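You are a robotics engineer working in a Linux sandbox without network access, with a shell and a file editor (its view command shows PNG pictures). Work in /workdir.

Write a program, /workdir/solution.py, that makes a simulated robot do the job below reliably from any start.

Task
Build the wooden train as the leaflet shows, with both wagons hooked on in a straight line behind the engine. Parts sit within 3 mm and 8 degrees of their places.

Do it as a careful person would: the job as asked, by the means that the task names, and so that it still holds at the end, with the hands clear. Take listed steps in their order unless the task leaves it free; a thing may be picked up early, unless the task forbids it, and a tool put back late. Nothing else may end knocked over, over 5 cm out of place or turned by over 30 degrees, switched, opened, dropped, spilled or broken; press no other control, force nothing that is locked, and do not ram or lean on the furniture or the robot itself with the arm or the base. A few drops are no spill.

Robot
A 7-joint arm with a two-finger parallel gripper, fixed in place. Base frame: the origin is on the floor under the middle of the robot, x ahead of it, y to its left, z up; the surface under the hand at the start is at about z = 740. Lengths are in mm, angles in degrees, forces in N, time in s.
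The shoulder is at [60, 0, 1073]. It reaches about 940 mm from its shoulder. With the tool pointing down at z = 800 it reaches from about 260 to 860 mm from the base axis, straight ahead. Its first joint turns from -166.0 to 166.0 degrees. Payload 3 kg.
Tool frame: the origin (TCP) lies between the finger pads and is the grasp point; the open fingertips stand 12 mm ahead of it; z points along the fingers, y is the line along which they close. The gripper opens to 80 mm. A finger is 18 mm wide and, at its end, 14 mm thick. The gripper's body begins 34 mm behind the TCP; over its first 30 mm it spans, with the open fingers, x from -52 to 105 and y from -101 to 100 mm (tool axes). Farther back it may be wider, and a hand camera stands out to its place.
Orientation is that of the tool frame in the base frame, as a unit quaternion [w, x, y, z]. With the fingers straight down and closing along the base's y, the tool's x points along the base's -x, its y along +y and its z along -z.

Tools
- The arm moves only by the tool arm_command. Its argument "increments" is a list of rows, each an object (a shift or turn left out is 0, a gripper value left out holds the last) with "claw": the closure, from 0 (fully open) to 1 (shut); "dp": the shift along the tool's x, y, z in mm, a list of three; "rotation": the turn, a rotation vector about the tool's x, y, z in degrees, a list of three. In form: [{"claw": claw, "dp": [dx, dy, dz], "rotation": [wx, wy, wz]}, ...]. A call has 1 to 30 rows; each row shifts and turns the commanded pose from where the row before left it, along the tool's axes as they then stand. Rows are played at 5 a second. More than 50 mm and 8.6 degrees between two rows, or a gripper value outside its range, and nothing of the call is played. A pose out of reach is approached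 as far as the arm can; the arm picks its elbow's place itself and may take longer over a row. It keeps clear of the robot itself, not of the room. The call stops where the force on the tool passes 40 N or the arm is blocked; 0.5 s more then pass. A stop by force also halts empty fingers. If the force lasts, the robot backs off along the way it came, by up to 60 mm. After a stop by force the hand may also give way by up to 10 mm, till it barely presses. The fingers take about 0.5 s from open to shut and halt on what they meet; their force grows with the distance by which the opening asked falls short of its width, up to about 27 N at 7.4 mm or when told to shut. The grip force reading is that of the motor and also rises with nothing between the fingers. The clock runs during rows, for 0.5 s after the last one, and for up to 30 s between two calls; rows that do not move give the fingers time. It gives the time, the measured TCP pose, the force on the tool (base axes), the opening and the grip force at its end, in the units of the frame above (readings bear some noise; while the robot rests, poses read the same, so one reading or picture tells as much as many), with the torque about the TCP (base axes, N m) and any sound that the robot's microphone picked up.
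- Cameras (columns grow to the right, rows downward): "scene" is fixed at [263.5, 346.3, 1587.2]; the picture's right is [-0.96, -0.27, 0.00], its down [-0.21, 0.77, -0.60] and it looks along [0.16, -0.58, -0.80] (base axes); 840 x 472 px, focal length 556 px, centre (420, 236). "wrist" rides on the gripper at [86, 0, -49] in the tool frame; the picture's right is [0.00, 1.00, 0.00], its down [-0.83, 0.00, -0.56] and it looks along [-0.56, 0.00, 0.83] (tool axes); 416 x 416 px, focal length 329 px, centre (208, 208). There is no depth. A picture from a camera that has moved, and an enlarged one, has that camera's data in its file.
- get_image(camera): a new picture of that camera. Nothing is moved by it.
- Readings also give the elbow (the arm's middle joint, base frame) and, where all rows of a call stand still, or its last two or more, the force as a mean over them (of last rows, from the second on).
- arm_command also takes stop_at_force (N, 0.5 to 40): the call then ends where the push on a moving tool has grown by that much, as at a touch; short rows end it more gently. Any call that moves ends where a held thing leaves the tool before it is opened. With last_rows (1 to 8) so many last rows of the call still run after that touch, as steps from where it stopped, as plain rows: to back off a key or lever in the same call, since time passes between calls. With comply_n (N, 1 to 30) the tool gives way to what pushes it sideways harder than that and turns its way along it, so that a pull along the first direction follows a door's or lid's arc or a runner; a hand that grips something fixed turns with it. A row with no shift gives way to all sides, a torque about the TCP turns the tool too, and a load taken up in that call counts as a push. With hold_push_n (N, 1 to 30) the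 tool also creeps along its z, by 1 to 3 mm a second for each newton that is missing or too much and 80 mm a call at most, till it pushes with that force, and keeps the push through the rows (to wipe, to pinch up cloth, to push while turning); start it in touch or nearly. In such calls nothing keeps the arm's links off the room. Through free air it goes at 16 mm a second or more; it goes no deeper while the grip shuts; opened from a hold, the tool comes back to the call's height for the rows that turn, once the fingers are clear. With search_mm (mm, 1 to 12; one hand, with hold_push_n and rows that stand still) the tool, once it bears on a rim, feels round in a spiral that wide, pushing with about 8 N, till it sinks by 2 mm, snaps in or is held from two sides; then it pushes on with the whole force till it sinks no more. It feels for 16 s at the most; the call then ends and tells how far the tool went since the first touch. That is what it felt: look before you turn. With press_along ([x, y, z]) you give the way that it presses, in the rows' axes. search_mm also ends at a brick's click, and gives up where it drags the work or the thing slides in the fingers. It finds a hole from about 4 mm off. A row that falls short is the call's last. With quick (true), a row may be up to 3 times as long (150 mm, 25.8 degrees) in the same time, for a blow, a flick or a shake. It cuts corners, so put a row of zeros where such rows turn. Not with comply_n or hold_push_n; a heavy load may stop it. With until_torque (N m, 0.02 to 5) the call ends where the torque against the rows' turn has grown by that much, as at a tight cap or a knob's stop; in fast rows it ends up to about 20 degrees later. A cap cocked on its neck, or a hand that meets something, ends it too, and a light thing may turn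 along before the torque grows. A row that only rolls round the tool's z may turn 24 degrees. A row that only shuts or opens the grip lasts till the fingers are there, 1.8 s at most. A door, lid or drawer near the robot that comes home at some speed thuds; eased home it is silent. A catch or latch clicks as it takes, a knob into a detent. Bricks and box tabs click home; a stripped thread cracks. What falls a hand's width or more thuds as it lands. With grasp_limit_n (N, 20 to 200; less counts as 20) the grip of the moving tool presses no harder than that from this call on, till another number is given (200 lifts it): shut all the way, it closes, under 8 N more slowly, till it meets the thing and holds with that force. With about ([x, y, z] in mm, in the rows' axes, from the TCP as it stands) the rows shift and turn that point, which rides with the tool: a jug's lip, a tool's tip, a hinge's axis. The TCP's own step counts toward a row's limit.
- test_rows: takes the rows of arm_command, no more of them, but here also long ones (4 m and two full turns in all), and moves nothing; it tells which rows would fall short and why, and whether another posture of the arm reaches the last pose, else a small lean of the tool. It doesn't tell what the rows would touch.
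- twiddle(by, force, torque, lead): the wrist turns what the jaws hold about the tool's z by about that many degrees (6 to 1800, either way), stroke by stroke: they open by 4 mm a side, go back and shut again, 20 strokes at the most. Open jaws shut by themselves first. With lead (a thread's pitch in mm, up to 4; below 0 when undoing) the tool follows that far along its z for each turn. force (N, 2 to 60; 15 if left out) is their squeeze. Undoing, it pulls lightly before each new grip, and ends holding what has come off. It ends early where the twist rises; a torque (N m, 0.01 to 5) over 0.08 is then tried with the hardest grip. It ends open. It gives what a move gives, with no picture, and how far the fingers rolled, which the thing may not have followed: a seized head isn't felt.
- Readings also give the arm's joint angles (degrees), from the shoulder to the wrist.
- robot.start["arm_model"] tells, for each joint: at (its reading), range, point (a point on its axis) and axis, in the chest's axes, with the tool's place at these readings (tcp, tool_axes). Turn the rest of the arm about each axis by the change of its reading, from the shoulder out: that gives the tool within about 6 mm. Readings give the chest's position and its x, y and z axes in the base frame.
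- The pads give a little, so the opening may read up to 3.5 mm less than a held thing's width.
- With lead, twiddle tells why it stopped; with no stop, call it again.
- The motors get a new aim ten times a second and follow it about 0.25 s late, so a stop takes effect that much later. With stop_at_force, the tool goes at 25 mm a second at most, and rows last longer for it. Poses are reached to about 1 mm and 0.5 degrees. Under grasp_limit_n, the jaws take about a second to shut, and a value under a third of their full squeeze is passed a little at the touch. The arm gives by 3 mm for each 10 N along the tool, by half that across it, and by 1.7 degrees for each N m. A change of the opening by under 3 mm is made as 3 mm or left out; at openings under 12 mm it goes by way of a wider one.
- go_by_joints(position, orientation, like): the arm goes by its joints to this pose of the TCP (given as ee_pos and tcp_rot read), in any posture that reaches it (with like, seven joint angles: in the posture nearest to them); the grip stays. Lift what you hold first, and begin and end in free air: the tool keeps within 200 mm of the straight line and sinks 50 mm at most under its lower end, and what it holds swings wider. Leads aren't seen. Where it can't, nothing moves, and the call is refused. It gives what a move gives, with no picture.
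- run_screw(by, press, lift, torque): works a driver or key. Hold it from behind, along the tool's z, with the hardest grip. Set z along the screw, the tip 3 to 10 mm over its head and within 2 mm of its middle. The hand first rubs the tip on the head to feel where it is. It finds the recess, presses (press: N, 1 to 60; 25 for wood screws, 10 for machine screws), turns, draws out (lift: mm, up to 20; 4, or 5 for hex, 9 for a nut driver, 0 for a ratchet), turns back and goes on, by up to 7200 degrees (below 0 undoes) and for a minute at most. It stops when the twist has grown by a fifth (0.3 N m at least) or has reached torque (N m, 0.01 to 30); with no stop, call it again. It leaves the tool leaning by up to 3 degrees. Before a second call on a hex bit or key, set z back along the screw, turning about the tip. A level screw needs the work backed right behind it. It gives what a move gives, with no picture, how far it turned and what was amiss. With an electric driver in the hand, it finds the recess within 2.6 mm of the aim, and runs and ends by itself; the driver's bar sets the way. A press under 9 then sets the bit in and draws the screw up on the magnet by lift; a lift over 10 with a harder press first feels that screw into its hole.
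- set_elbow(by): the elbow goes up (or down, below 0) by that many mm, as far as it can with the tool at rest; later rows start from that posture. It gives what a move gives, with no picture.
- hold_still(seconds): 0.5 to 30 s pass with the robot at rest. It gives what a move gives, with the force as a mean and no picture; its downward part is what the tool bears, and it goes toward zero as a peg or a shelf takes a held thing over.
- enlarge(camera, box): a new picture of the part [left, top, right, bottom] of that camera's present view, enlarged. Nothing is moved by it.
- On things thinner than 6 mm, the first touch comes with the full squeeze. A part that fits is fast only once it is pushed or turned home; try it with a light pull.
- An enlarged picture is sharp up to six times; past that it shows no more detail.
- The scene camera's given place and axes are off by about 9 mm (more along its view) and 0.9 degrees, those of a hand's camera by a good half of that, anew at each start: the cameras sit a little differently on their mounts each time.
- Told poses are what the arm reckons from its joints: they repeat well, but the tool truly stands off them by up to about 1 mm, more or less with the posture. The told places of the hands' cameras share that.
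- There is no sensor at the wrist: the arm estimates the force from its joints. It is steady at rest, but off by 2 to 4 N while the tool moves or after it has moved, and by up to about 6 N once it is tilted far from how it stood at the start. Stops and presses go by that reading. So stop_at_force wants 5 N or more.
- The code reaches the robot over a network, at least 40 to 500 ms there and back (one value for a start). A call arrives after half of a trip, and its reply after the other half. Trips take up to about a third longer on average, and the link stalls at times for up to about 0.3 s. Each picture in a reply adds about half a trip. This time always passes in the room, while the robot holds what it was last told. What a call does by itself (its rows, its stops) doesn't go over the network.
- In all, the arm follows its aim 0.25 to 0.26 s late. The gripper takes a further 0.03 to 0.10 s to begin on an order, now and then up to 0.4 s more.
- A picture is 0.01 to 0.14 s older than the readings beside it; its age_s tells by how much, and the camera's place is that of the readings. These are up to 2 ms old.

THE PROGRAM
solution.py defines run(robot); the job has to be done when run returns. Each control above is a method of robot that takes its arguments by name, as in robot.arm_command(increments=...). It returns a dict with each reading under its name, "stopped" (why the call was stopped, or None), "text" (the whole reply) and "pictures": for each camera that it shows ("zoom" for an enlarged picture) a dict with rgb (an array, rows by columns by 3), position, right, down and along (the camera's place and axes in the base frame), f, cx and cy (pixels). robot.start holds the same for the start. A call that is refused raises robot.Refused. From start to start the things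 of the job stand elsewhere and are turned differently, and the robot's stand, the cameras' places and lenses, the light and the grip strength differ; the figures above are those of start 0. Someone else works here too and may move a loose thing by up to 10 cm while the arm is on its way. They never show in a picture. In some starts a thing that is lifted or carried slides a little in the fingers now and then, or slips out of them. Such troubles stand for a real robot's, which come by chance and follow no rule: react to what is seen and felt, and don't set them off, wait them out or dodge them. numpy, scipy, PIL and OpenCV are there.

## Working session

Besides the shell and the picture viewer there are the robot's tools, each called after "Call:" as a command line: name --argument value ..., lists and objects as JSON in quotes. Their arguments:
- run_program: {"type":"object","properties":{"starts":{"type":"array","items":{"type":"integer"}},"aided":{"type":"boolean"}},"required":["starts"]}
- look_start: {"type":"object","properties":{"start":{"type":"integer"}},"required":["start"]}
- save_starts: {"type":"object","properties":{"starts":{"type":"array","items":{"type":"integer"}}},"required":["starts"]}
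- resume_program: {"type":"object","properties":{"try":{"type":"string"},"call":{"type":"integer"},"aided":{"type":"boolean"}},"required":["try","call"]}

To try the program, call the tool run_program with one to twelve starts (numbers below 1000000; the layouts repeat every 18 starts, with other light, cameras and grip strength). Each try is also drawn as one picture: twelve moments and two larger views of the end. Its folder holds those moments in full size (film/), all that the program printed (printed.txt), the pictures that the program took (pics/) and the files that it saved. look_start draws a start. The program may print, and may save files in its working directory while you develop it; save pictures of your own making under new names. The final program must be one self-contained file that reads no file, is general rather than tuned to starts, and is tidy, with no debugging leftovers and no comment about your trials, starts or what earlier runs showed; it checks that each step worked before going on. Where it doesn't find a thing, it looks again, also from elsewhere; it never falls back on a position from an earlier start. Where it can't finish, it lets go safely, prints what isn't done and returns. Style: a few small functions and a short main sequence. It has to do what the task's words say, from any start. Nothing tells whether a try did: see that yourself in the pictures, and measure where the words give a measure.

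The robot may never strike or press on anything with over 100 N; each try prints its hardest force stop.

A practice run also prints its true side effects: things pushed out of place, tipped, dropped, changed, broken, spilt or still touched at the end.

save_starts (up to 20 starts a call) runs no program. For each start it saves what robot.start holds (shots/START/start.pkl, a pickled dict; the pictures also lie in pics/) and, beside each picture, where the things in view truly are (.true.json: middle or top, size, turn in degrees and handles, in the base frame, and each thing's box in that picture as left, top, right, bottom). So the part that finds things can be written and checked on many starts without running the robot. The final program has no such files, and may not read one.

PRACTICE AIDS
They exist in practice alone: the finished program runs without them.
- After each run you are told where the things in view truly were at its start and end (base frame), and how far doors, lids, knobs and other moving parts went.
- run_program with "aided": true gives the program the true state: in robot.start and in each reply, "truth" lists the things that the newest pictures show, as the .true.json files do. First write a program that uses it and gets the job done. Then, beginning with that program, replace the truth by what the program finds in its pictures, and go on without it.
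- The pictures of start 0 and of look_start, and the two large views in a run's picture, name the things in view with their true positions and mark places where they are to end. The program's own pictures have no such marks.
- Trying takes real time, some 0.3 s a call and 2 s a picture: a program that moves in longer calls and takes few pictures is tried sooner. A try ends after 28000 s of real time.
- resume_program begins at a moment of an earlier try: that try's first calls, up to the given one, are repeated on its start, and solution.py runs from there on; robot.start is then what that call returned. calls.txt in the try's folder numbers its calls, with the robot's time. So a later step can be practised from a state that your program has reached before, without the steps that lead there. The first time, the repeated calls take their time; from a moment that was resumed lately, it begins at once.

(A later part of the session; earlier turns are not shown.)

```bash
cd /workdir && ls runs | tail -12; cat dev/tail.py dev/exp_tail.py dev/l.sh dev/build.sh
```

```text
054_start1
054_start16
054_start17
054_start9
055_start1
055_start16
055_start8
055_start9
056_start1
056_start16
056_start8
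056_start9


# ======== dev tail
import pickle as _pk, time as _tm, traceback as _tb, sys as _sys
_LOG=open('log.txt','w'); _H=[None]; _N=[0]; _CALLS=[0]; _STORE=[]
def _log(*a):
    h=_H[0]; _LOG.write(f"[{_CALLS[0]} t{h.arm.reply['t'] if h else 0:.0f}] "+' '.join(str(x) for x in a)+'\n'); _LOG.flush()
def _f(T,d=1): return np.round(twist(T),d).tolist()
def _wrap(owner,name,after=None,before=None):
    g=globals(); old=getattr(owner,name) if owner else g[name]
    def new(*a,**k):
        c=before(*a,**k) if before else None
        r=old(*a,**k)
        if after: after(r,c,*a,**k)
        return r
    setattr(owner,name,new) if owner else g.__setitem__(name,new)
class _Rob:
    def __init__(s,r): s.r=r; s.start=r.start; s.Refused=r.Refused; s.truth=None
    def __getattr__(s,n):
        f=getattr(s.r,n)
        def g(**k):
            _CALLS[0]+=1; r=f(**k)
            if 'truth' in r: s.truth=r['truth']
            if r.get('stopped') and 'as was asked' not in r['stopped']: _log('STOPPED',n,r['stopped'],r.get('force'),r.get('grip_width'))
            for l in r['text'].split('\n'):
                if 'sound' in l or 'heard' in l: _log('SOUND',l)
            return r
        return g
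_fits=[]; _ovs=[]
_wrap(None,'fit',lambda r,c,*a,**k:_fits.append(r))
_wrap(None,'overlap',lambda r,c,*a,**k:_ovs.append(r[0]))
_wrap(None,'find',lambda r,c,t,vs,*a,**k:_log('  find',t.name,len(vs),[(round(float(s),2),*np.round(T[:3,3]).astype(int).tolist(),round(heading(T)),t.kind.rest(T)) for s,T in r[:3]]))
_wrap(Layout,'lose',lambda r,c,l,t:_log('  LOST',t.name))
def _looked(v,c,h,*a):
    _N[0]+=1
    _STORE.append(dict(n=_N[0],call=_CALLS[0],rgb=cv2.imencode('.png',np.asarray(a[0]['rgb']))[1],cam={k:x for k,x in a[0].items() if k!='rgb'},width=a[1],done=len(h.layout.placed),
        things=[(t.name,t.pose,[(p.name,s) for p,s in t.load]) for t in h.layout.things],held=h.held and h.held.name,hold=h.hold if h.held else None,missing=[t.name for t in h.layout.missing],D=h.correction,tint=h.tint,mount=h.mount,fix=[T for _,T in h.layout.fixtures],truth=h.arm.robot.truth))
_wrap(Hand,'view',None,lambda h,*a:_looked(None,None,h,*a))
_wrap(Hand,'view',lambda v,c,h,*a:setattr(v,'n',_N[0]))
_wrap(Hand,'measure_hold',lambda r,c,h,v:_log(f'  hold v{_N[0]}',_f(inv(h.anchor)@h.hold),'SLID '+str(_f(inv(c)@h.anchor)) if c is not h.anchor else '',f'sup {max(f[1] for f in _fits):.2f}/{_fits[0][1]:.2f} n {len(_fits)} sh {_fits[0][2]:.2f} w {h.arm.width}' if _fits else 'hidden'),lambda h,v:(_fits.clear(),h.anchor)[1])
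_wrap(Hand,'locate',lambda r,c,h,t,vs:_log(f'  locate {t.name} v{[v.n for v in vs]}',_f(inv(c)@t.pose),'sup/ov',sorted({(round(float(f[1]),2),round(float(o),2)) for f,o in zip(_fits,_ovs)},key=lambda x:-sum(x))[:2],f'sh {_fits[0][2]:.2f}' if _fits else ''),lambda h,t,vs:(_fits.clear(),_ovs.clear(),t.pose)[2])
_wrap(Hand,'calibrate',lambda r,c,h,*a:_log('calibrated',len(r),_f(h.correction,2)))
_wrap(Hand,'survey',lambda r,c,h,*a:_log('surveyed',[(t.name,*np.round(t.pose[:2,3]).astype(int).tolist()) for t in h.layout.things]))
_wrap(Layout,'next_move',lambda r,c,l:_log('MOVE',l.todo[0],r[0].thing.name,'seat' if r[1] else 'PARK',f'cost {r[0].cost:.0f}','grip',np.round(r[0].grasp.tool[:3,3]).tolist(),r[0].grasp.width,'from',hand_terms(r[0].start@r[0].grasp.tool).round().tolist(),'to',hand_terms(r[0].goal@r[0].grasp.tool).round().tolist()))
_wrap(Arm,'move',lambda r,c,arm,T,*a,**k:_log('  move',_f(inv(c)@T),'err',_f(inv(T)@arm.tool),'F',arm.reply['force'],k.get('stop_at_force','')),lambda arm,*a,**k:arm.aim)
_wrap(None,'descend',lambda r,c,arm,T,d:_log('  descend',round(d,1),f'TOUCH {r:.1f}' if r>0.01 else '','fix',_f(inv(c)@T),'err',_f(inv(raised(T,-d))@arm.tool),'F',arm.reply['force']),lambda arm,*a:arm.aim)
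_wrap(None,'lower',lambda r,c,h,m,g,*a:_log('  lowered',r,h.held.name,_f(inv(g())@h.held.pose)))
_prs=[]
_wrap(None,'at_home',lambda r,c,p,*a:r is not None and _prs.append(f'{p.name[:6]} {r:.2f}'))
_wrap(None,'whereabouts',lambda r,c,p,seat,*a:r is seat or (_TR.append(f'{p.name} {"gone" if r is None else "perched"}'),_log('ASTRAY',p.name,r is not None and _f(inv(seat)@r))))
_wrap(Hand,'in_order',lambda r,c,h,t,v:_log('  load',v.n,', '.join(_prs)),lambda *a:_prs.clear())
_wrap(Hand,'inspect',lambda r,c,h,t:_log('  inspected',_N[0],', '.join(_prs)),lambda *a:_prs.clear())
_wrap(None,'reconcile',lambda r,c,*a:_log('  reconcile',round(r[2],2)))
_wrap(None,'strangers',lambda r,c,*a:r and _log('  strangers',np.round(r).tolist()))
_wrap(Hand,'inspect',lambda r,c,h,t:h.layout.todo or h.layout.unchecked or _log('FINAL',[_f(inv(a.pose@shift(154))@b.pose) for a,b in zip(*[[h.layout.named(n)[0] for n in ns] for ns in (('engine','goods wagon'),('goods wagon','milk wagon'))])]))
_wrap(Layout,'parking',lambda r,c,l,t,*a:r.thing and _log('  parking',r.thing.name,round(r.cost),_f(r.goal)))
_wrap(Hand,'close_in',lambda r,c,h,T:_log('  close',_f(inv(c)@T),'err',_f(inv(T)@h.arm.tool)),lambda h,T:h.arm.aim)
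_wrap(Arm,'jaws',lambda r,c,arm,o:_log('  jaws',o,arm.width,arm.reply['grip_force']))
_wrap(Hand,'travel',lambda r,c,h,T:_log('  travel',hand_terms(T).round().tolist(),'err',_f(inv(T)@h.arm.tool),'j',h.arm.reply['joint angles']))
_wrap(Hand,'__init__',lambda r,c,h,*a:_H.__setitem__(0,h))
_TR=[]
_wrap(Trouble,'__init__',lambda r,c,e,*a:(_TR.append(f'{len(_H[0].layout.placed)}:'+a[0][:50]),_log('TROUBLE',*a,f'v{_N[0]}',[round(float(f[1]),2) for f in _fits[-2:]],np.round(_ovs[-2:],2).tolist())))
_run=run
def run(robot):
    t=_tm.time(); c=_tm.process_time()
    try: _run(_Rob(robot))
    except Exception: _log(_tb.format_exc()); print('CRASH',_tb.format_exc()[-300:])
    _log('END',len(_H[0].layout.placed),f'real {_tm.time()-t:.0f} cpu {_tm.process_time()-c:.0f}'); print('done',len(_H[0].layout.placed),f'real {_tm.time()-t:.0f} cpu {_tm.process_time()-c:.0f}',_TR[:8])
    _pk.dump(_STORE,open('views.pkl','wb'))

# ======== experiment
_rng=np.random.default_rng(int(_tm.time()*1000)%10**9); _RES=[]; _T0=_tm.time(); _MODE=[None]
def _truth(hand,name):
    n={'dome':'yellow steam dome','chimney':'black chimney'}[name]
    return next((t for t in hand.arm.robot.truth if t['name']==n),None)
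def _ok(hand,name):
    x=_truth(hand,name); return bool(x and abs(x['centre'][2]-{'dome':813,'chimney':818}[name])<2.5 and x['tilt']<12)
_pick=pick
def pick(hand,move,wary):
    t=move.thing; _MODE[0]=None; L=hand.layout
    if t.name==PART and t.kind.rest(t.pose)==0 and norm(move.goal[:3,3]-L.seat(3)[:3,3])<1 and (not t.perched or getattr(t,'again',0)):
        m=_MODE[0]=_rng.choice(MODES[PART])
        if m.startswith('cage'): move=move._replace(grasp=Grasp(raised(move.grasp.tool,float(m[4:])+12-26),22))
        if m in ('along','across'):
            want=heading(L.seat(3))+(90 if m=='along' else 0); d=(want-heading(move.goal@move.grasp.tool)+90)%180-90
            if getattr(t,'again',0): move=move._replace(start=move.start@spin(z=d))
            move=move._replace(goal=move.goal@spin(z=d))
            if np.isinf(strain(move.goal@move.grasp.tool)): move=move._replace(start=move.start@spin(z=180*getattr(t,'again',0)),goal=move.goal@spin(z=180))
    _GOAL[0]=move.goal; _pick(hand,move,wary)
_GOAL=[None]; _mount=mount
def mount(hand,goal,wary):
    layout,thing,step=hand.layout,hand.held,hand.layout.todo[0]; arm=hand.arm; mode=_MODE[0]
    if mode is None: return _mount(hand,goal,wary)
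    goal=_GOAL[0]; carrier=layout.named('engine')[0]; home=shift(*STEPS[step][2]); turn=inv(carrier.pose@home)@goal
    G=lambda:carrier.pose@home@turn
    hand.travel(hand.vantage(carrier,raised(goal,20)@inv(hand.hold)))
    above=approach(hand,carrier,lambda:G()@shift(z=20)@inv(hand.hold),False)
    descend(arm,above,22 if mode.startswith('cage') else 24)
    hand.look(); off=twist(inv(carrier.pose@home)@thing.pose@inv(turn)); w=arm.width; note=[]
    if off[2]>2.5: arm.move(raised(arm.aim,40),10,rest=1); raise Trouble('not in')
    before=carrier.pose; layout.attach(step,thing,carrier)
    if mode.startswith('cage'):
        st=lambda:(lambda x:x and (x['centre'][2],x['tilt']))(_truth(hand,PART))
        arm.jaws(w+3.2); note+=[arm.width,st()]; arm.move(raised(arm.aim,4),4,rest=4); note+=[arm.width,st()]
    release(hand,69); view=hand.look(); ok=_ok(hand,PART); x=_truth(hand,PART)
    _log('EXP',thing.name,mode,'off',off[:5].round(1).tolist(),'w',w,note,'tilt',x and x['tilt'],'OK' if ok else 'POP')
    _RES.append((mode,ok))
    if not ok: return
    hand.locate(carrier,[view]); rolled=twist(inv(before)@carrier.pose)[0]
    if abs(rolled)>2.5: _log('EXP rolled',round(rolled,1)); _RES[-1]=(mode,0.5)
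    layout.unchecked.remove(carrier)
_locate=Hand.locate
def _loc(h,thing,views):
    if getattr(thing,'again',0) and thing.perched:
        if _ok(h,thing.name): return
        thing.again=False; _log('EXP late pop?',_truth(h,thing.name))
    _locate(h,thing,views)
Hand.locate=_loc
_take=Hand.take
def _tk(h,thing,grasp):
    again=getattr(thing,'again',0) and thing.perched; thing.again=False
    try: _take(h,thing,grasp)
    except Trouble: _log('EXP miss at closing',again); raise
    if again: grasp.cost=0 if grasp.cost<25 else grasp.cost
Hand.take=_tk
def _run(robot):
    global PART,STEPS
    hand,setbacks,troubled=Hand(robot),0,False; PART=PICK(robot)
    if PART=='chimney': STEPS=STEPS[:3]+(STEPS[4],STEPS[3])+STEPS[5:]
    while setbacks<6 and _tm.time()-_T0<LIMIT:
        layout=hand.layout; n=len(_RES)
        try:
            if layout.area is None: hand.survey(45)
            elif troubled or any(t.kind.grips for t in layout.missing): recover(hand)
            elif layout.unchecked and not hand.held: hand.inspect(layout.unchecked[0])
            elif layout.todo[0]>3:
                t=layout.placed[3]; T=layout.named('engine')[0].pose@shift(*STEPS[3][2])
                if not _ok(hand,PART): _log('EXP FALSE SEAT',_truth(hand,PART)); print('FALSE SEAT'); break
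                layout.detach(t,layout.named('engine')[0]); layout.found(t,T,True); t.again=True
            else: advance(hand,False)
            troubled=False
        except Trouble: setbacks,troubled=setbacks+1,True
        if len(_RES)>n: setbacks=0
    print(PART,{str(m):f'{sum(not r[1] for r in _RES if r[0]==m)}+{sum(r[1]==0.5 for r in _RES if r[0]==m)}/{sum(r[0]==m for r in _RES)}' for m in set(MODES[PART])})
#!/bin/sh
# l.sh RUN [from [to]] : condensed log
awk -v a=${2:-0} -v b=${3:-99999} '{n=substr($1,2)+0; if (n>=a && n<=b || substr($1,1,1)!="[") print}' /workdir/runs/$1/log.txt | sed 's/\.0\([],]\)/\1/g; s/-0\([],]\)/0/g; s/, /,/g; s/np.float64//g; s/  */ /g' | cut -c1-${W:-170}
#!/bin/sh
# dev/build.sh [final]
cd /workdir
if [ "$1" = final ]; then cat src/*.py > solution.py; else cat src/*.py dev/tail.py > solution.py; fi
python3 -m py_compile solution.py
```

```bash
cd /workdir && tail -n +150 src/20_parts.py | tail -20; cat src/25_steps.py src/30_vision.py src/35_find.py
```

```text
                     grips(AROUND, 19, (25, 30, 34)), [(ON_END, [20, 28])]),
    }


def hand_boxes(opening):
    """The hand as boxes (low corner, high corner) in the tool frame; the fingers come first."""
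    boxes = []
    for side in (-1, 1):
        boxes.append([(-9, 9), side * (opening / 2 + np.array([0, 14])), (-12, 12)])
        boxes.append([(-10.5, 10.5), side * (opening / 2 + np.array([6, 27])), (-34, -10)])
    boxes += [[(-22, 22), (-101, 101), (-58, -34)], [(-32, 32), (-104, 104), (-150, -58)],
              [(-53, -25), (-21, 21), (-90, -44)], [(70, 110), (-15, 15), (-80, -33)],
              [(25, 80), (-8, 8), (-105, -60)], [(-55, 55), (-55, 55), (-260, -105)]]
    return np.sort(np.array(boxes, float), axis=2).transpose(0, 2, 1)


@lru_cache(maxsize=None)
def hand_shape(opening, pieces=4):
    """The first few of those boxes as a shape."""
    return Shape([('black', box(*corners.T)) for corners in hand_boxes(opening)[:pieces]])


# The leaflet's steps: part, the vehicle that takes it, its seat there, and how far it slides on.
STEPS = (
    ('boiler', 'engine', (-19.5, 0, 30), 20.3),
    ('cab', 'engine', (37, 0, 30), 53.2),
    ('roof', 'engine', (37, 0, 74), 9.2),
    ('dome', 'engine', (-2.5, 0, 56), 14),
    ('chimney', 'engine', (-36.5, 0, 56), 14),
    ('goods wagon', 'engine', (154, 0, 0), 14.5),
    ('orange block', 'goods wagon', (-18.5, 0, 30), 55),
    ('white ring', 'goods wagon', (37, 0, 30), 55),
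    ('yellow ring', 'goods wagon', (-37, 0, 52), 33),
    ('teal block', 'goods wagon', (18.5, 0, 52), 33),
    ('plank', 'goods wagon', (0, 0, 74), 11),
    ('milk wagon', 'goods wagon', (154, 0, 0), 14.5),
    ('churn', 'milk wagon', (-37, 0, 30), 12),
    ('churn', 'milk wagon', (0, 0, 30), 12),
    ('churn', 'milk wagon', (37, 0, 30), 12),
    ('lamp', 'milk wagon', (77, 0, 18.5), 18),
)


# ---------------------------------------------------------------- pictures

COLOURS = ('table', 'red', 'orange', 'wood', 'yellow', 'green', 'teal', 'blue', 'white', 'black')
UNKNOWN = 255


def ramp(x, zero, one):
    return np.clip((x - zero) / (one - zero), 0, 1)


def tones(rgb):
    """Two logarithmic colour differences and the brightness of each pixel."""
    logs = np.log(cv2.GaussianBlur(np.asarray(rgb, np.float32), (0, 0), 1.0) + 8)
    r, g, b = cv2.split(logs)
    return cv2.merge([r - (g + b) / 2, 0.866 * (g - b), logs.max(2)])


def commonest_tint(pictures):
    """The colour that fills most of these pictures: that of the table."""
    tints = np.vstack([tones(p['rgb'])[::4, ::4, :2].reshape(-1, 2) for p in pictures])
    counts, xs, ys = np.histogram2d(*tints.T, bins=150, range=[(-1.5, 1.5)] * 2)
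    i, j = np.unravel_index(cv2.GaussianBlur(counts, (0, 0), 2).argmax(), counts.shape)
    return np.array([xs[i], ys[j]]) + 0.01


def table_tone(tone, tint):
    """The table's tone all over a picture, carried on smoothly behind the things on it."""
    small = tone[4::8, 4::8]
    smooth = norm(small - cv2.blur(tone, (9, 9))[4::8, 4::8], axis=2) < 0.04

    def likeness(reference, *widths):
        return smooth * np.exp(-np.sum(((small - reference) / widths) ** 2, 2) / 2) + 1e-12

    mean = np.r_[tint, 0]
    for widths in ((0.03, 0.03, 99), (0.03, 0.03, 0.5), (0.03, 0.03, 0.3)):
        mean = np.average(small.reshape(-1, 3), 0, likeness(mean, *widths).ravel())
    field, gate = mean, likeness(mean, 0.04, 0.04, 0.3) > 0.1
    for _ in range(2):
        weight = gate * likeness(field, 0.04, 0.04, 0.25)
        mixed = cv2.GaussianBlur(np.dstack([small * weight[..., None], weight]), (0, 0), 5)
        field = (mixed[..., :3] + 0.05 * mean) / (mixed[..., 3:] + 0.05)
    return cv2.resize(field.astype(np.float32), tone.shape[1::-1])


def colour_maps(rgb, tint):
    """For each of COLOURS, how well each pixel matches it (0 to 1)."""
    tone = tones(rgb)
    x, y, level = cv2.split(tone - table_tone(tone, tint))
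    strength, hue = cv2.cartToPolar(x, y, angleInDegrees=True)
    bluish = -0.7 * (x + y)

    def band(low, high, least, soft=8):
        off = np.abs(wrap(hue - (low + high) / 2)) - (high - low) / 2
        return ramp(off, soft, 0) * ramp(strength, 0.6 * least, least)

    pale = ramp(strength, 0.55, 0.4)
    white = np.maximum(ramp(bluish, 0.04, 0.09) * ramp(level, -0.6, -0.35), ramp(level, 0.15, 0.3))
    dark = np.maximum(ramp(level, -0.6, -0.9), ramp(bluish, 0.03, 0.08) * ramp(level, -0.2, -0.45))
    maps = {'table': ramp(strength, 0.12, 0.06) * ramp(np.abs(level + 0.3), 0.7, 0.5),
            'red': band(-20, 10, 0.45), 'orange': band(16, 34, 0.45), 'wood': band(20, 50, 0.17),
            'yellow': band(42, 70, 0.35, 6), 'green': band(135, 176, 0.25),
            'teal': band(182, 203, 0.4), 'blue': band(203, 235, 0.6),
            'white': white * pale * ramp(bluish, -0.08, -0.02), 'black': dark * pale}
    return np.stack([maps[colour] for colour in COLOURS]).astype(np.float32)


class View:
    """A picture with its camera; `cover` lists (shape, pose) of the hand's things in view."""

    def __init__(self, picture, correction=np.eye(4), cover=(), tint=None):
        axes = np.c_[picture['right'], picture['down'], picture['along']]
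        self.told = pose(picture['position'], Rotation.from_matrix(axes).as_rotvec(degrees=True))
        self.pose = self.told @ correction
        self.f = picture['f']
        self.centre = np.array([picture['cx'], picture['cy']]) - 0.5
        self.image = cv2.GaussianBlur(np.asarray(picture['rgb'], np.float32), (0, 0), 0.7)
        self.size = np.array(self.image.shape[1::-1])
        self.cover = list(cover)
        self.colours = None if tint is None else colour_maps(picture['rgb'], tint)

    @property
    def eye(self):
        return self.pose[:3, 3]

    def project(self, points):
        local = (points - self.eye) @ self.pose[:3, :3]
        return self.centre + self.f * local[..., :2] / np.maximum(local[..., 2:], 1e-3)

    def inside(self, pixels, margin=3):
        return np.all((pixels >= margin) & (pixels <= self.size - 1 - margin), axis=-1)

    def ground(self, pixels, z=TABLE):
        """Where the rays of these pixels meet the level plane at height z."""
        flat = (np.asarray(pixels, float) - self.centre) / self.f
        rays = np.concatenate([flat, np.ones_like(flat[..., :1])], -1) @ self.pose[:3, :3].T
        return self.eye + rays * (z - self.eye[2]) / np.minimum(rays[..., 2:], -1e-3)

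    def scale(self, point):
        """Pixels to the millimetre at a point."""
        return self.f / max((point - self.eye) @ self.pose[:3, 2], 1.0)

    def outline(self, corners):
        """The polygon that a convex solid covers in the picture."""
        depth = (corners - self.eye) @ self.pose[:3, 2] - 20
        if depth.min() < 0:
            ahead, behind = np.meshgrid(np.flatnonzero(depth > 0), np.flatnonzero(depth <= 0))
            a, b = corners[ahead.ravel()], corners[behind.ravel()]
            share = (depth[ahead] / (depth[ahead] - depth[behind])).reshape(-1, 1)
            corners = np.vstack([corners[depth > 0], a + (b - a) * share])
        if len(corners) < 3:
            return None
        return cv2.convexHull(self.project(corners).astype(np.float32))[:, 0]

    def paint(self, bodies, size=None, origin=(0, 0), zoom=1.0, only=None):
        """A picture of colour numbers (0 where nothing is) of (shape, pose) bodies."""
        canvas = np.zeros(tuple(self.size[::-1] if size is None else size), np.uint8)
        for shape, T in bodies:
            patches = [(COLOURS.index(c), v) for c, v in zip(shape.colours, shape.corners)]
            patches += [(UNKNOWN, rim) for rim, facing in shape.rims
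                        if facing * T[:3, 2] @ (self.eye - apply(T, rim[0])) > 0]
            for number, corners in patches:
                polygon = self.outline(apply(T, corners)) if only in (None, number) else None
                if polygon is not None:
                    polygon = ((polygon - origin + 0.5) * zoom - 0.5) * 8
                    cv2.fillConvexPoly(canvas, polygon.round().astype(np.int32), number, shift=3)
        return canvas

    def steps(self, pixels, normals, reach):
        """Offset and strength of the best colour step along each normal, within reach."""
        s = np.arange(-np.ceil(reach) - 1, np.ceil(reach) + 1.1, 0.5)
        line = pixels[:, None] + normals[:, None] * s[:, None]
        aside = normals[:, None, ::-1] * (1, -1)
        profile = sum(cv2.remap(self.image, (line + k * aside).astype(np.float32), None,
                                cv2.INTER_LINEAR, borderMode=cv2.BORDER_REPLICATE)
                      for k in (-1, 0, 1)) / 3
        change = profile[:, 2:] - profile[:, :-2]
        grey = change.mean(2)
        step = np.sqrt(grey ** 2 + 3 * np.sum((change - grey[..., None]) ** 2, 2))
        step /= profile[:, 1:-1].mean(2) + 50
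        before, at, after, s = step[:, :-2], step[:, 1:-1], step[:, 2:], s[2:-2]
        merit = (at >= before) * (at >= after) * np.minimum(at, 0.2) * np.exp(-(s / reach) ** 2)
        best = np.arange(len(pixels)), merit.argmax(1)
        bend = np.minimum(before[best] - 2 * at[best] + after[best], -1e-6)
        offset = s[best[1]] + 0.25 * np.clip((before[best] - after[best]) / bend, -1, 1)
        return offset, ramp(at[best], 0.02, 0.07) * (merit[best] > 0)


# ---------------------------------------------------------------- fitting models to edges

def in_sight(points, shape, T, view, blockers):
    """Numbers of those of a shape's points that show in the view, and their share of all that
    the shape itself doesn't hide."""
    chosen = np.flatnonzero(~shape.hides(points, apply(inv(T), view.eye)))
    count = max(len(chosen), 1)
    chosen = chosen[view.inside(view.project(apply(T, points[chosen])))]
    for margin, bodies in ((-1.0, view.cover), (0.3, blockers)):
        for other, where in bodies:
            local, eye = apply(inv(where) @ T, points[chosen]), apply(inv(where), view.eye)
            aside = norm(np.cross(unit(local - eye), other.centre - eye), axis=1)
            if np.any(aside < other.radius):
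                chosen = chosen[~other.hides(local, eye, margin)]
    return chosen, len(chosen) / count


def visible_edges(shape, T, view, blockers):
    """Like in_sight, for the points of the shape's outline and sharp edges."""
    sight = unit(apply(inv(T), view.eye) - shape.edge)
    left, right = np.sum(sight * shape.left, 1), np.sum(sight * shape.right, 1)
    edges = np.flatnonzero((left * right < 0) | (shape.sharp & (left > 0.1) & (right > 0.1)))
    chosen, share = in_sight(shape.edge[edges], shape, T, view, blockers)
    return edges[chosen], share


def match_edges(shape, T, view, chosen, reach):
    """For edge points: their places, offsets to the picture's edges (px), weights, and how
    the offsets change per mm of the points' movement."""
    points = apply(T, shape.edge[chosen])
    pixels = view.project(points)
    along = unit(view.project(points + 0.1 * shape.tangent[chosen] @ T[:3, :3].T) - pixels)
    normals = along[:, ::-1] * (-1, 1)
    offset, strength = view.steps(pixels, normals, reach)
    slope = np.stack([np.sum((view.project(points + 0.01 * axis) - pixels) * normals, 1) * 100
                      for axis in np.eye(3)], 1)
    return points, offset, strength, slope


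def motion_rows(points, slope, frame):
    """How the offsets change with a shift and turn about the axes of a frame."""
    local = slope @ frame[:3, :3]
    return np.c_[local, np.radians(np.cross(apply(inv(frame), points), local))]


def fit(shape, T, views, blockers, spread, axes=np.eye(4), reaches=(4, 2.5, 1.5, 1, 0.7)):
    """Move a pose to where the shape's edges meet those of the pictures.

    spread is how far it may be off along and about the given axes. Returns the pose, the share
    of its visible edges that were found in the last view, and the share of edges that is visible.
    """
    frame = axes.copy()
    frame[:3, 3] = apply(T, shape.centre)
    prior, change, start = np.diag(1 / np.square(spread)), np.zeros(6), inv(frame) @ T
    seen_at, support, share = None, 0.0, 0.0
    for reach in reaches:
        if seen_at is None or norm(change - seen_at) > 1.5:
            seen_at = change.copy()
            sights = [(view, *visible_edges(shape, T, view, blockers)) for view in views]
            sights = [sight for sight in sights if len(sight[1]) >= 12]
            if not sights:
                return T, 0.0, 0.0
            share = max(sight[2] for sight in sights)
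        normal, right = prior.copy(), -prior @ change
        moved = frame @ pose(change[:3], change[3:])
        for view, chosen, _ in sights:
            pixels = max(2.0, reach * view.scale(frame[:3, 3]))
            points, offset, strength, slope = match_edges(shape, T, view, chosen, pixels)
            rows = motion_rows(points, slope, moved)
            weight = strength / (1 + (2.5 * offset / pixels) ** 2) ** 2
            normal += rows.T @ (rows * weight[:, None])
            right += rows.T @ (weight * offset)
            support = np.mean((strength > 0.3) & (np.abs(offset) < 0.6 * pixels))
        change = change + np.linalg.solve(normal, right)
        T = frame @ pose(change[:3], change[3:]) @ start
    return T, support, share


# ---------------------------------------------------------------- finding things by colour

def open_pixels(view, blockers):
    """Where neither the hand nor one of the blockers is in the picture."""
    hidden = cv2.dilate(view.paint(view.cover), np.ones((7, 7))) | view.paint(blockers)
    return cv2.dilate(hidden, np.ones((3, 3))) == 0


def window(view, shape, T, spare):
    """Corner and size of a square of the picture round a thing, with `spare` mm to each side."""
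    middle = apply(T, shape.centre)
    half = int(min(1.2 * (shape.radius + spare) * view.scale(middle), view.size.max())) + 4
    return view.project(middle).round().astype(int) - half, 2 * half


def crop(image, corner, size):
    """A square of an image, zero where it lies outside."""
    return cv2.warpAffine(image.astype(np.float32), np.float32(np.c_[np.eye(2), -corner]), (size, size))


def overlap(colour, shape, T, view, free):
    """How well a thing's outline and colours match the picture, and how much of it shows."""
    corner, size = window(view, shape, T, 5)
    if np.any(corner > view.size) or np.any(corner + size < 0):
        return 0.0, 0.0
    painted, free = view.paint([(shape, T)], (size, size), corner), crop(free, corner, size) > 0
    own = crop(view.colours[COLOURS.index(colour)], corner, size)
    depth = cv2.distanceTransform(np.uint8(painted == 0), cv2.DIST_L2, 3)
    halo = (depth > 2) & (depth < 3 + 0.3 * np.count_nonzero(painted) ** 0.5) & free
    hits, area = 0.0, 0
    for number in np.setdiff1d(painted, (0, UNKNOWN)):
        patch = (painted == number) & free
        hits += crop(view.colours[number], corner, size)[patch].sum()
        area += patch.sum()
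    shows = np.count_nonzero(painted[free]) / max(np.count_nonzero(painted), 1)
    return hits / max(area + own[halo].sum(), 1), shows


def presence(part, T, views, blockers, spread=(2, 2, 2, 6, 6, 1)):
    """How well a part's colour and edges show near a pose (0 to 1; None if hidden), and where."""
    shape, scores = part.shape, []
    views = [view for view in views if in_sight(shape.skin, shape, T, view, blockers)[1] > 0.2]
    T = fit(shape, T, views, blockers, spread, reaches=(4, 3, 2, 1.5, 1.2, 1))[0]
    for view in views:
        points = apply(T, shape.skin[in_sight(shape.skin, shape, T, view, blockers)[0]])
        columns, rows = view.project(points).round().astype(int).T
        colour = view.colours[COLOURS.index(part.kind.colour), rows, columns]
        support = fit(shape, T, [view], blockers, (0.1,) * 6, reaches=(1.2,))[1]
        scores.append((colour.sum() / (len(colour) + 1) + support) / 2)
    return np.mean(scores) if scores else None, T


def seated(part, T, seat):
    """Is the pose T that of a part in its seat, with the play that it has there?"""
    away = norm(apply(T, part.shape.centre) - apply(seat, part.shape.centre))
    return away < 3.5 and between(T[:3, 2], seat[:3, 2]) < 12


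def at_home(part, seat, views, blockers):
    """How well a part shows in its seat, upright or leaning to a side; None if it is hidden."""
    starts = [seat @ pose((0, 0, 7), (lean, 0, 0)) @ shift(z=-7) for lean in part.kind.rocks]
    fits = [presence(part, T, views, blockers, (0.5, 0.5, 0.2, 1, 1, 0.5)) for T in starts]
    scores = [score * seated(part, T, seat) for score, T in fits if score is not None]
    return max(scores, default=None)


def colour_peak(colour, places, views, blockers):
    """The point by one of the places where the views show most of a colour that no blocker has."""
    number, maps = COLOURS.index(colour), []
    for view in views:
        known = cv2.dilate(view.paint(view.cover + blockers, only=number), np.ones((5, 5)))
        blur = min(6 * view.scale(places.mean(0)), 15)
        maps.append(cv2.GaussianBlur(view.colours[number] * (known == 0), (0, 0), blur))
    for _ in range(2):
        merit = 0
        for view, spare in zip(views, maps):
            columns, rows = view.project(places).clip(0, view.size - 1).astype(int).T
            merit += spare[rows, columns] * view.inside(view.project(places))
        peak = places[merit.argmax()]
        places = peak + np.array(list(product(range(-12, 13, 2), repeat=3)))
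    return peak


def askew(part, places, views, blockers):
    """Scores and poses of a round part that lies anyhow by one of the places."""
    peak = colour_peak(part.kind.colour, places, views, blockers)
    body = [c for paint, c in zip(part.shape.colours, part.shape.corners) if paint != 'wood']
    middle = (np.vstack(body).min(0) + np.vstack(body).max(0)) / 2
    for tilt, azimuth in product((25, 60, 90, 120, 155), range(0, 360, 45)):
        start = pose(peak, (0, 0, azimuth)) @ spin(y=tilt) @ shift(*-middle)
        score, T = presence(part, start, views, blockers, (2, 2, 2, 8, 8, 8))
        if score is not None:
            azimuth = np.degrees(np.arctan2(T[1, 2], T[0, 2]))
            yield score, pose(T[:3, 3], (0, 0, azimuth)) @ spin(y=between(T[:3, 2], UP))


def whereabouts(part, seat, views, blockers):
    """The seat if a part is in it, its pose if it is perched above that, and else None."""
    score = at_home(part, seat, views, blockers)
    if score is None or score > 0.7:
        return seat
    leans = [(0, 0)] + [(24 * x, 24 * y) for x, y, _ in circle(1, n=8)]
    fits = [presence(part, seat @ pose((0, 0, rise), (*lean, 0)), views, blockers)
            for rise, lean in product((5, 12), leans)]
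    if part.kind.turn == 0:
        fits += askew(part, apply(seat, part.shape.skin + 8 * UP), views, blockers)
    score, T = max(((score + 0.08, seat) if seated(part, T, seat) else (score, T)
                    for score, T in [(score, seat)] + fits if score is not None),
                   key=lambda entry: entry[0])
    return T if score > 0.5 else None


def strangers(view, colours, blockers):
    """Places on the table where the view shows a thing of these colours that is no blocker."""
    free = cv2.erode(np.uint8(open_pixels(view, blockers)), np.ones((21, 21)))
    painted = view.colours[[COLOURS.index(colour) for colour in colours]].max(0) > 0.8
    solid = cv2.morphologyEx(painted * free, cv2.MORPH_OPEN, np.ones((9, 9)))
    _, _, stats, middles = cv2.connectedComponentsWithStats(solid)
    places, areas = view.ground(middles[1:], TABLE + 10), stats[1:, cv2.CC_STAT_AREA]
    return [place for place, area in zip(places, areas) if area > 150 * view.scale(place) ** 2]


def guesses(thing, rest, view, free):
    """Rough poses of a thing on the blobs of its colours; `rest` is the way it lies."""
    paints = [thing.kind.colour] + [part.kind.colour for part, _ in thing.load[::-1]]
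    mains, numbers = ([COLOURS.index(colour) for colour in dict.fromkeys(colours)][:4]
                      for colours in (paints, paints + thing.shape.colours))
    own = np.uint8(view.colours[mains].max(0) * free > 0.5)
    if thing.load:
        own = cv2.morphologyEx(own, cv2.MORPH_CLOSE, np.ones((5, 5)))
    solid = cv2.morphologyEx(own, cv2.MORPH_OPEN, np.ones((4, 4)))
    _, _, stats, middles = cv2.connectedComponentsWithStats(solid)
    centre, turn = apply(rest, thing.shape.centre), thing.kind.turn if rest[2, 2] > 0.9 else 360
    for area, middle in zip(stats[1:, cv2.CC_STAT_AREA], middles[1:]):
        foot = view.ground(middle, TABLE + centre[2]) - (0, 0, centre[2])
        poses = [pose(foot, (0, 0, yaw)) @ shift(*-centre[:2]) @ rest
                 for yaw in range(0, max(turn, 1), 4 if thing.shape.radius > 50 else 10)]
        corner, size = window(view, thing.shape, poses[0], 0)
        expected = np.isin(view.paint([(thing.shape, poses[0])], (size, size), corner), mains).sum()
        if not 0.2 * expected < area < 4 * expected or polar(foot)[1] > 1100:
            continue
        slack, zoom, found = size // 4, min(1, 120 / size), []
        maps = [crop((2 * view.colours[n] - 1) * free, corner - slack, size + 2 * slack) for n in numbers]
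        patch = cv2.resize(np.dstack(maps), None, fx=zoom, fy=zoom, interpolation=cv2.INTER_AREA)
        for T in poses:
            painted = view.paint([(thing.shape, T)], (round(size * zoom),) * 2, corner, zoom)
            template = np.float32(painted[..., None] == numbers)
            _, merit, _, at = cv2.minMaxLoc(cv2.matchTemplate(patch, template, cv2.TM_CCORR))
            there = view.ground(middle + np.array(at) / zoom - slack, TABLE + centre[2]) - foot
            found.append((merit / zoom ** 2, shift(*there[:2]) @ T))
        best = int(np.argmax([merit for merit, _ in found]))
        for i in (best, best - len(found) // 2) if turn == 360 else (best,):
            if found[i][0] > 0.25 * expected:
                yield found[i][1]


def likeness(colour, shape, T, views, frees, blockers):
    """How well edges and colours agree with a pose (0 to 1), and how many views' worth show it."""
    total, shown = 0.0, 1e-6
    for view, free in zip(views, frees):
        if overlap(colour, shape, T, view, free)[1] > 0.3:
            near, support, _ = fit(shape, T, [view], blockers, flat(2, 1), reaches=(4, 2.5, 1.2))
            match, shows = overlap(colour, shape, near, view, free)
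            total, shown = total + shows ** 2 * (match + support) / 2, shown + shows ** 2
    return total / shown, shown


def flat(slide, turn):
    """The spread of a thing that rests on the table."""
    return slide, slide, 0.01, 0.01, 0.01, turn


def find(thing, views, blockers, rests=(np.eye(4),), hints=()):
    """Poses at which a thing shows in the views, with their likeness, the best first."""
    frees, found = [open_pixels(view, blockers) for view in views], []
    for view, free in zip(views, frees):
        for T in chain(*[guesses(thing, rest, view, free) for rest in rests], hints):
            if any(score > 0.75 and norm(twist(inv(T) @ other)) < 20 for score, other in found):
                continue
            T, support, _ = fit(thing.shape, T, [view], blockers, flat(5, 6), reaches=(7, 5, 4, 3, 2))
            if support > 0.5 and overlap(thing.kind.colour, thing.shape, T, view, free)[0] > 0.3:
                score, shown = likeness(thing.kind.colour, thing.shape, T, views, frees, blockers)
                found.append((score * min(1, 0.5 + shown), T))
    return sorted(found, key=lambda entry: -entry[0])


def standing(thing, views, blockers):
    """Score and pose of a thing on the table, near to where it was; a vehicle may have rolled."""
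    free, starts = open_pixels(views[-1], blockers), [thing.kind.grounded(thing.pose)]
    if thing.kind.turn == 360:
        starts += [starts[0] @ shift(x) for x in (5, -5, 10, -10, 15, -15)]
        starts += [starts[0] @ spin(z=180)] * thing.loose
    best = 0.0, thing.pose
    for start in starts:
        T, support, _ = fit(thing.shape, start, views, blockers, (3, 3, 0.5, 0.1, 0.1, 3),
                            reaches=(5, 4, 2.5, 1.5, 1, 0.7))
        match = overlap(thing.kind.colour, thing.shape, T, views[-1], free)[0]
        if support > 0.4 and match > 0.2 and (support + match) / 2 > best[0] + 0.005:
            best = (support + match) / 2, T
        if support > 0.85 and match > 0.8:
            break
    return best


def find_leaflet(shape, views):
    """The pose at which the sheet's foot and sides best part white from other colours."""
    inner = [(15, y) for y in np.linspace(-190, 190, 11)]
    outer = [(-15, y) for _, y in inner]
    for side, up in product((-1, 1), (30, 70, 110, 150, 190)):
        inner, outer = inner + [(up, side * 197)], outer + [(up, side * 225)]
    probes = apply(spin(y=-60), np.c_[inner + outer, np.zeros(2 * len(inner))]).clip(min=(-99, -999, 0))
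    whites = [np.where(open_pixels(view, []), cv2.blur(view.colours[COLOURS.index('white')], (9, 9)), np.nan)
              for view in views]
    middle = np.median([polar(view.eye)[0] for view in views])
    grid = np.array(list(product(np.arange(-50, 51, 2.5) + middle, range(450, 950, 20), range(-60, 61, 5))))
    for _ in range(2):
        places = SHOULDER[0] + grid[:, 1] * np.exp(1j * np.radians(grid[:, 0]))
        turned = places[:, None] + np.exp(1j * np.radians(grid[:, :1] + grid[:, 2:])) * (probes[:, :2] @ (1, 1j))
        points = np.dstack([turned.real, turned.imag, np.broadcast_to(TABLE + probes[:, 2], turned.shape)])
        merit = 0
        for view, white in zip(views, whites):
            pixels = view.project(points).astype(np.float32)
            seen = cv2.remap(white.astype(np.float32), pixels, None, cv2.INTER_NEAREST, borderValue=np.nan)
            merit += np.nansum(seen[:, :len(inner)] - seen[:, len(inner):] - 0.3, 1)
        best = merit.argmax()
        T = pose((places[best].real, places[best].imag, TABLE), (0, 0, grid[best, 0] + grid[best, 2]))
        grid = grid[best] + np.array(list(product(np.linspace(-1, 1, 9), repeat=3))) * (2.5, 20, 5)
    return fit(shape, T, views, [], flat(10, 3), reaches=(12, 8, 5, 4))[:2]


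# ---------------------------------------------------------------- the camera's place on the hand

def reconcile(shape, poses, views):
    """The correction of the told camera pose under which a thing's poses in several views agree.

    Returns the common pose, the correction, and the greatest disagreement left, in pixels.
    """
    marks = shape.skin[::50]
    seen = [view.project(apply(T, marks)) for T, view in zip(poses, views)]

    def unpack(x):
        return levelled(poses[0]) @ pose((*x[:2], 0), (0, 0, x[2])), pose(x[3:6], x[6:])

    def misses(x):
        T, correction = unpack(x)
        for view in views:
            view.pose = view.told @ correction
        return np.ravel([view.project(apply(T, marks)) - at for view, at in zip(views, seen)])

    result = least_squares(lambda x: np.r_[misses(x), x[3:] * (1, 1, 1, 5, 5, 5)], np.zeros(9),
                           loss='soft_l1')
    return (*unpack(result.x), np.sqrt(np.mean(misses(result.x).reshape(len(views), -1) ** 2, 1)).max())


def calibrate(shape, T, correction, views, blockers):
    """Fit a thing's pose on the table and the camera's correction to the edges in all views."""
    for reach in (5, 4, 3, 2, 1.5, 1, 0.7, 0.7):
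        normal, right = np.diag(1 / np.square(flat(5, 5) + (5, 5, 5, 1, 1, 1))), np.zeros(12)
        for view in views:
            chosen, _ = visible_edges(shape, T, view, blockers)
            pixels = max(2.0, reach * view.scale(T[:3, 3]))
            points, offset, strength, slope = match_edges(shape, T, view, chosen, pixels)
            rows = np.c_[motion_rows(points, slope, T), -motion_rows(points, slope, view.pose)]
            weight = strength / (1 + (2.5 * offset / pixels) ** 2) ** 2
            normal += rows.T @ (rows * weight[:, None])
            right += rows.T @ (weight * offset)
        change = np.linalg.solve(normal, right)
        T, correction = T @ pose(change[:3], change[3:6]), correction @ pose(change[6:9], change[9:])
        for view in views:
            view.pose = view.told @ correction
    return T, correction
```

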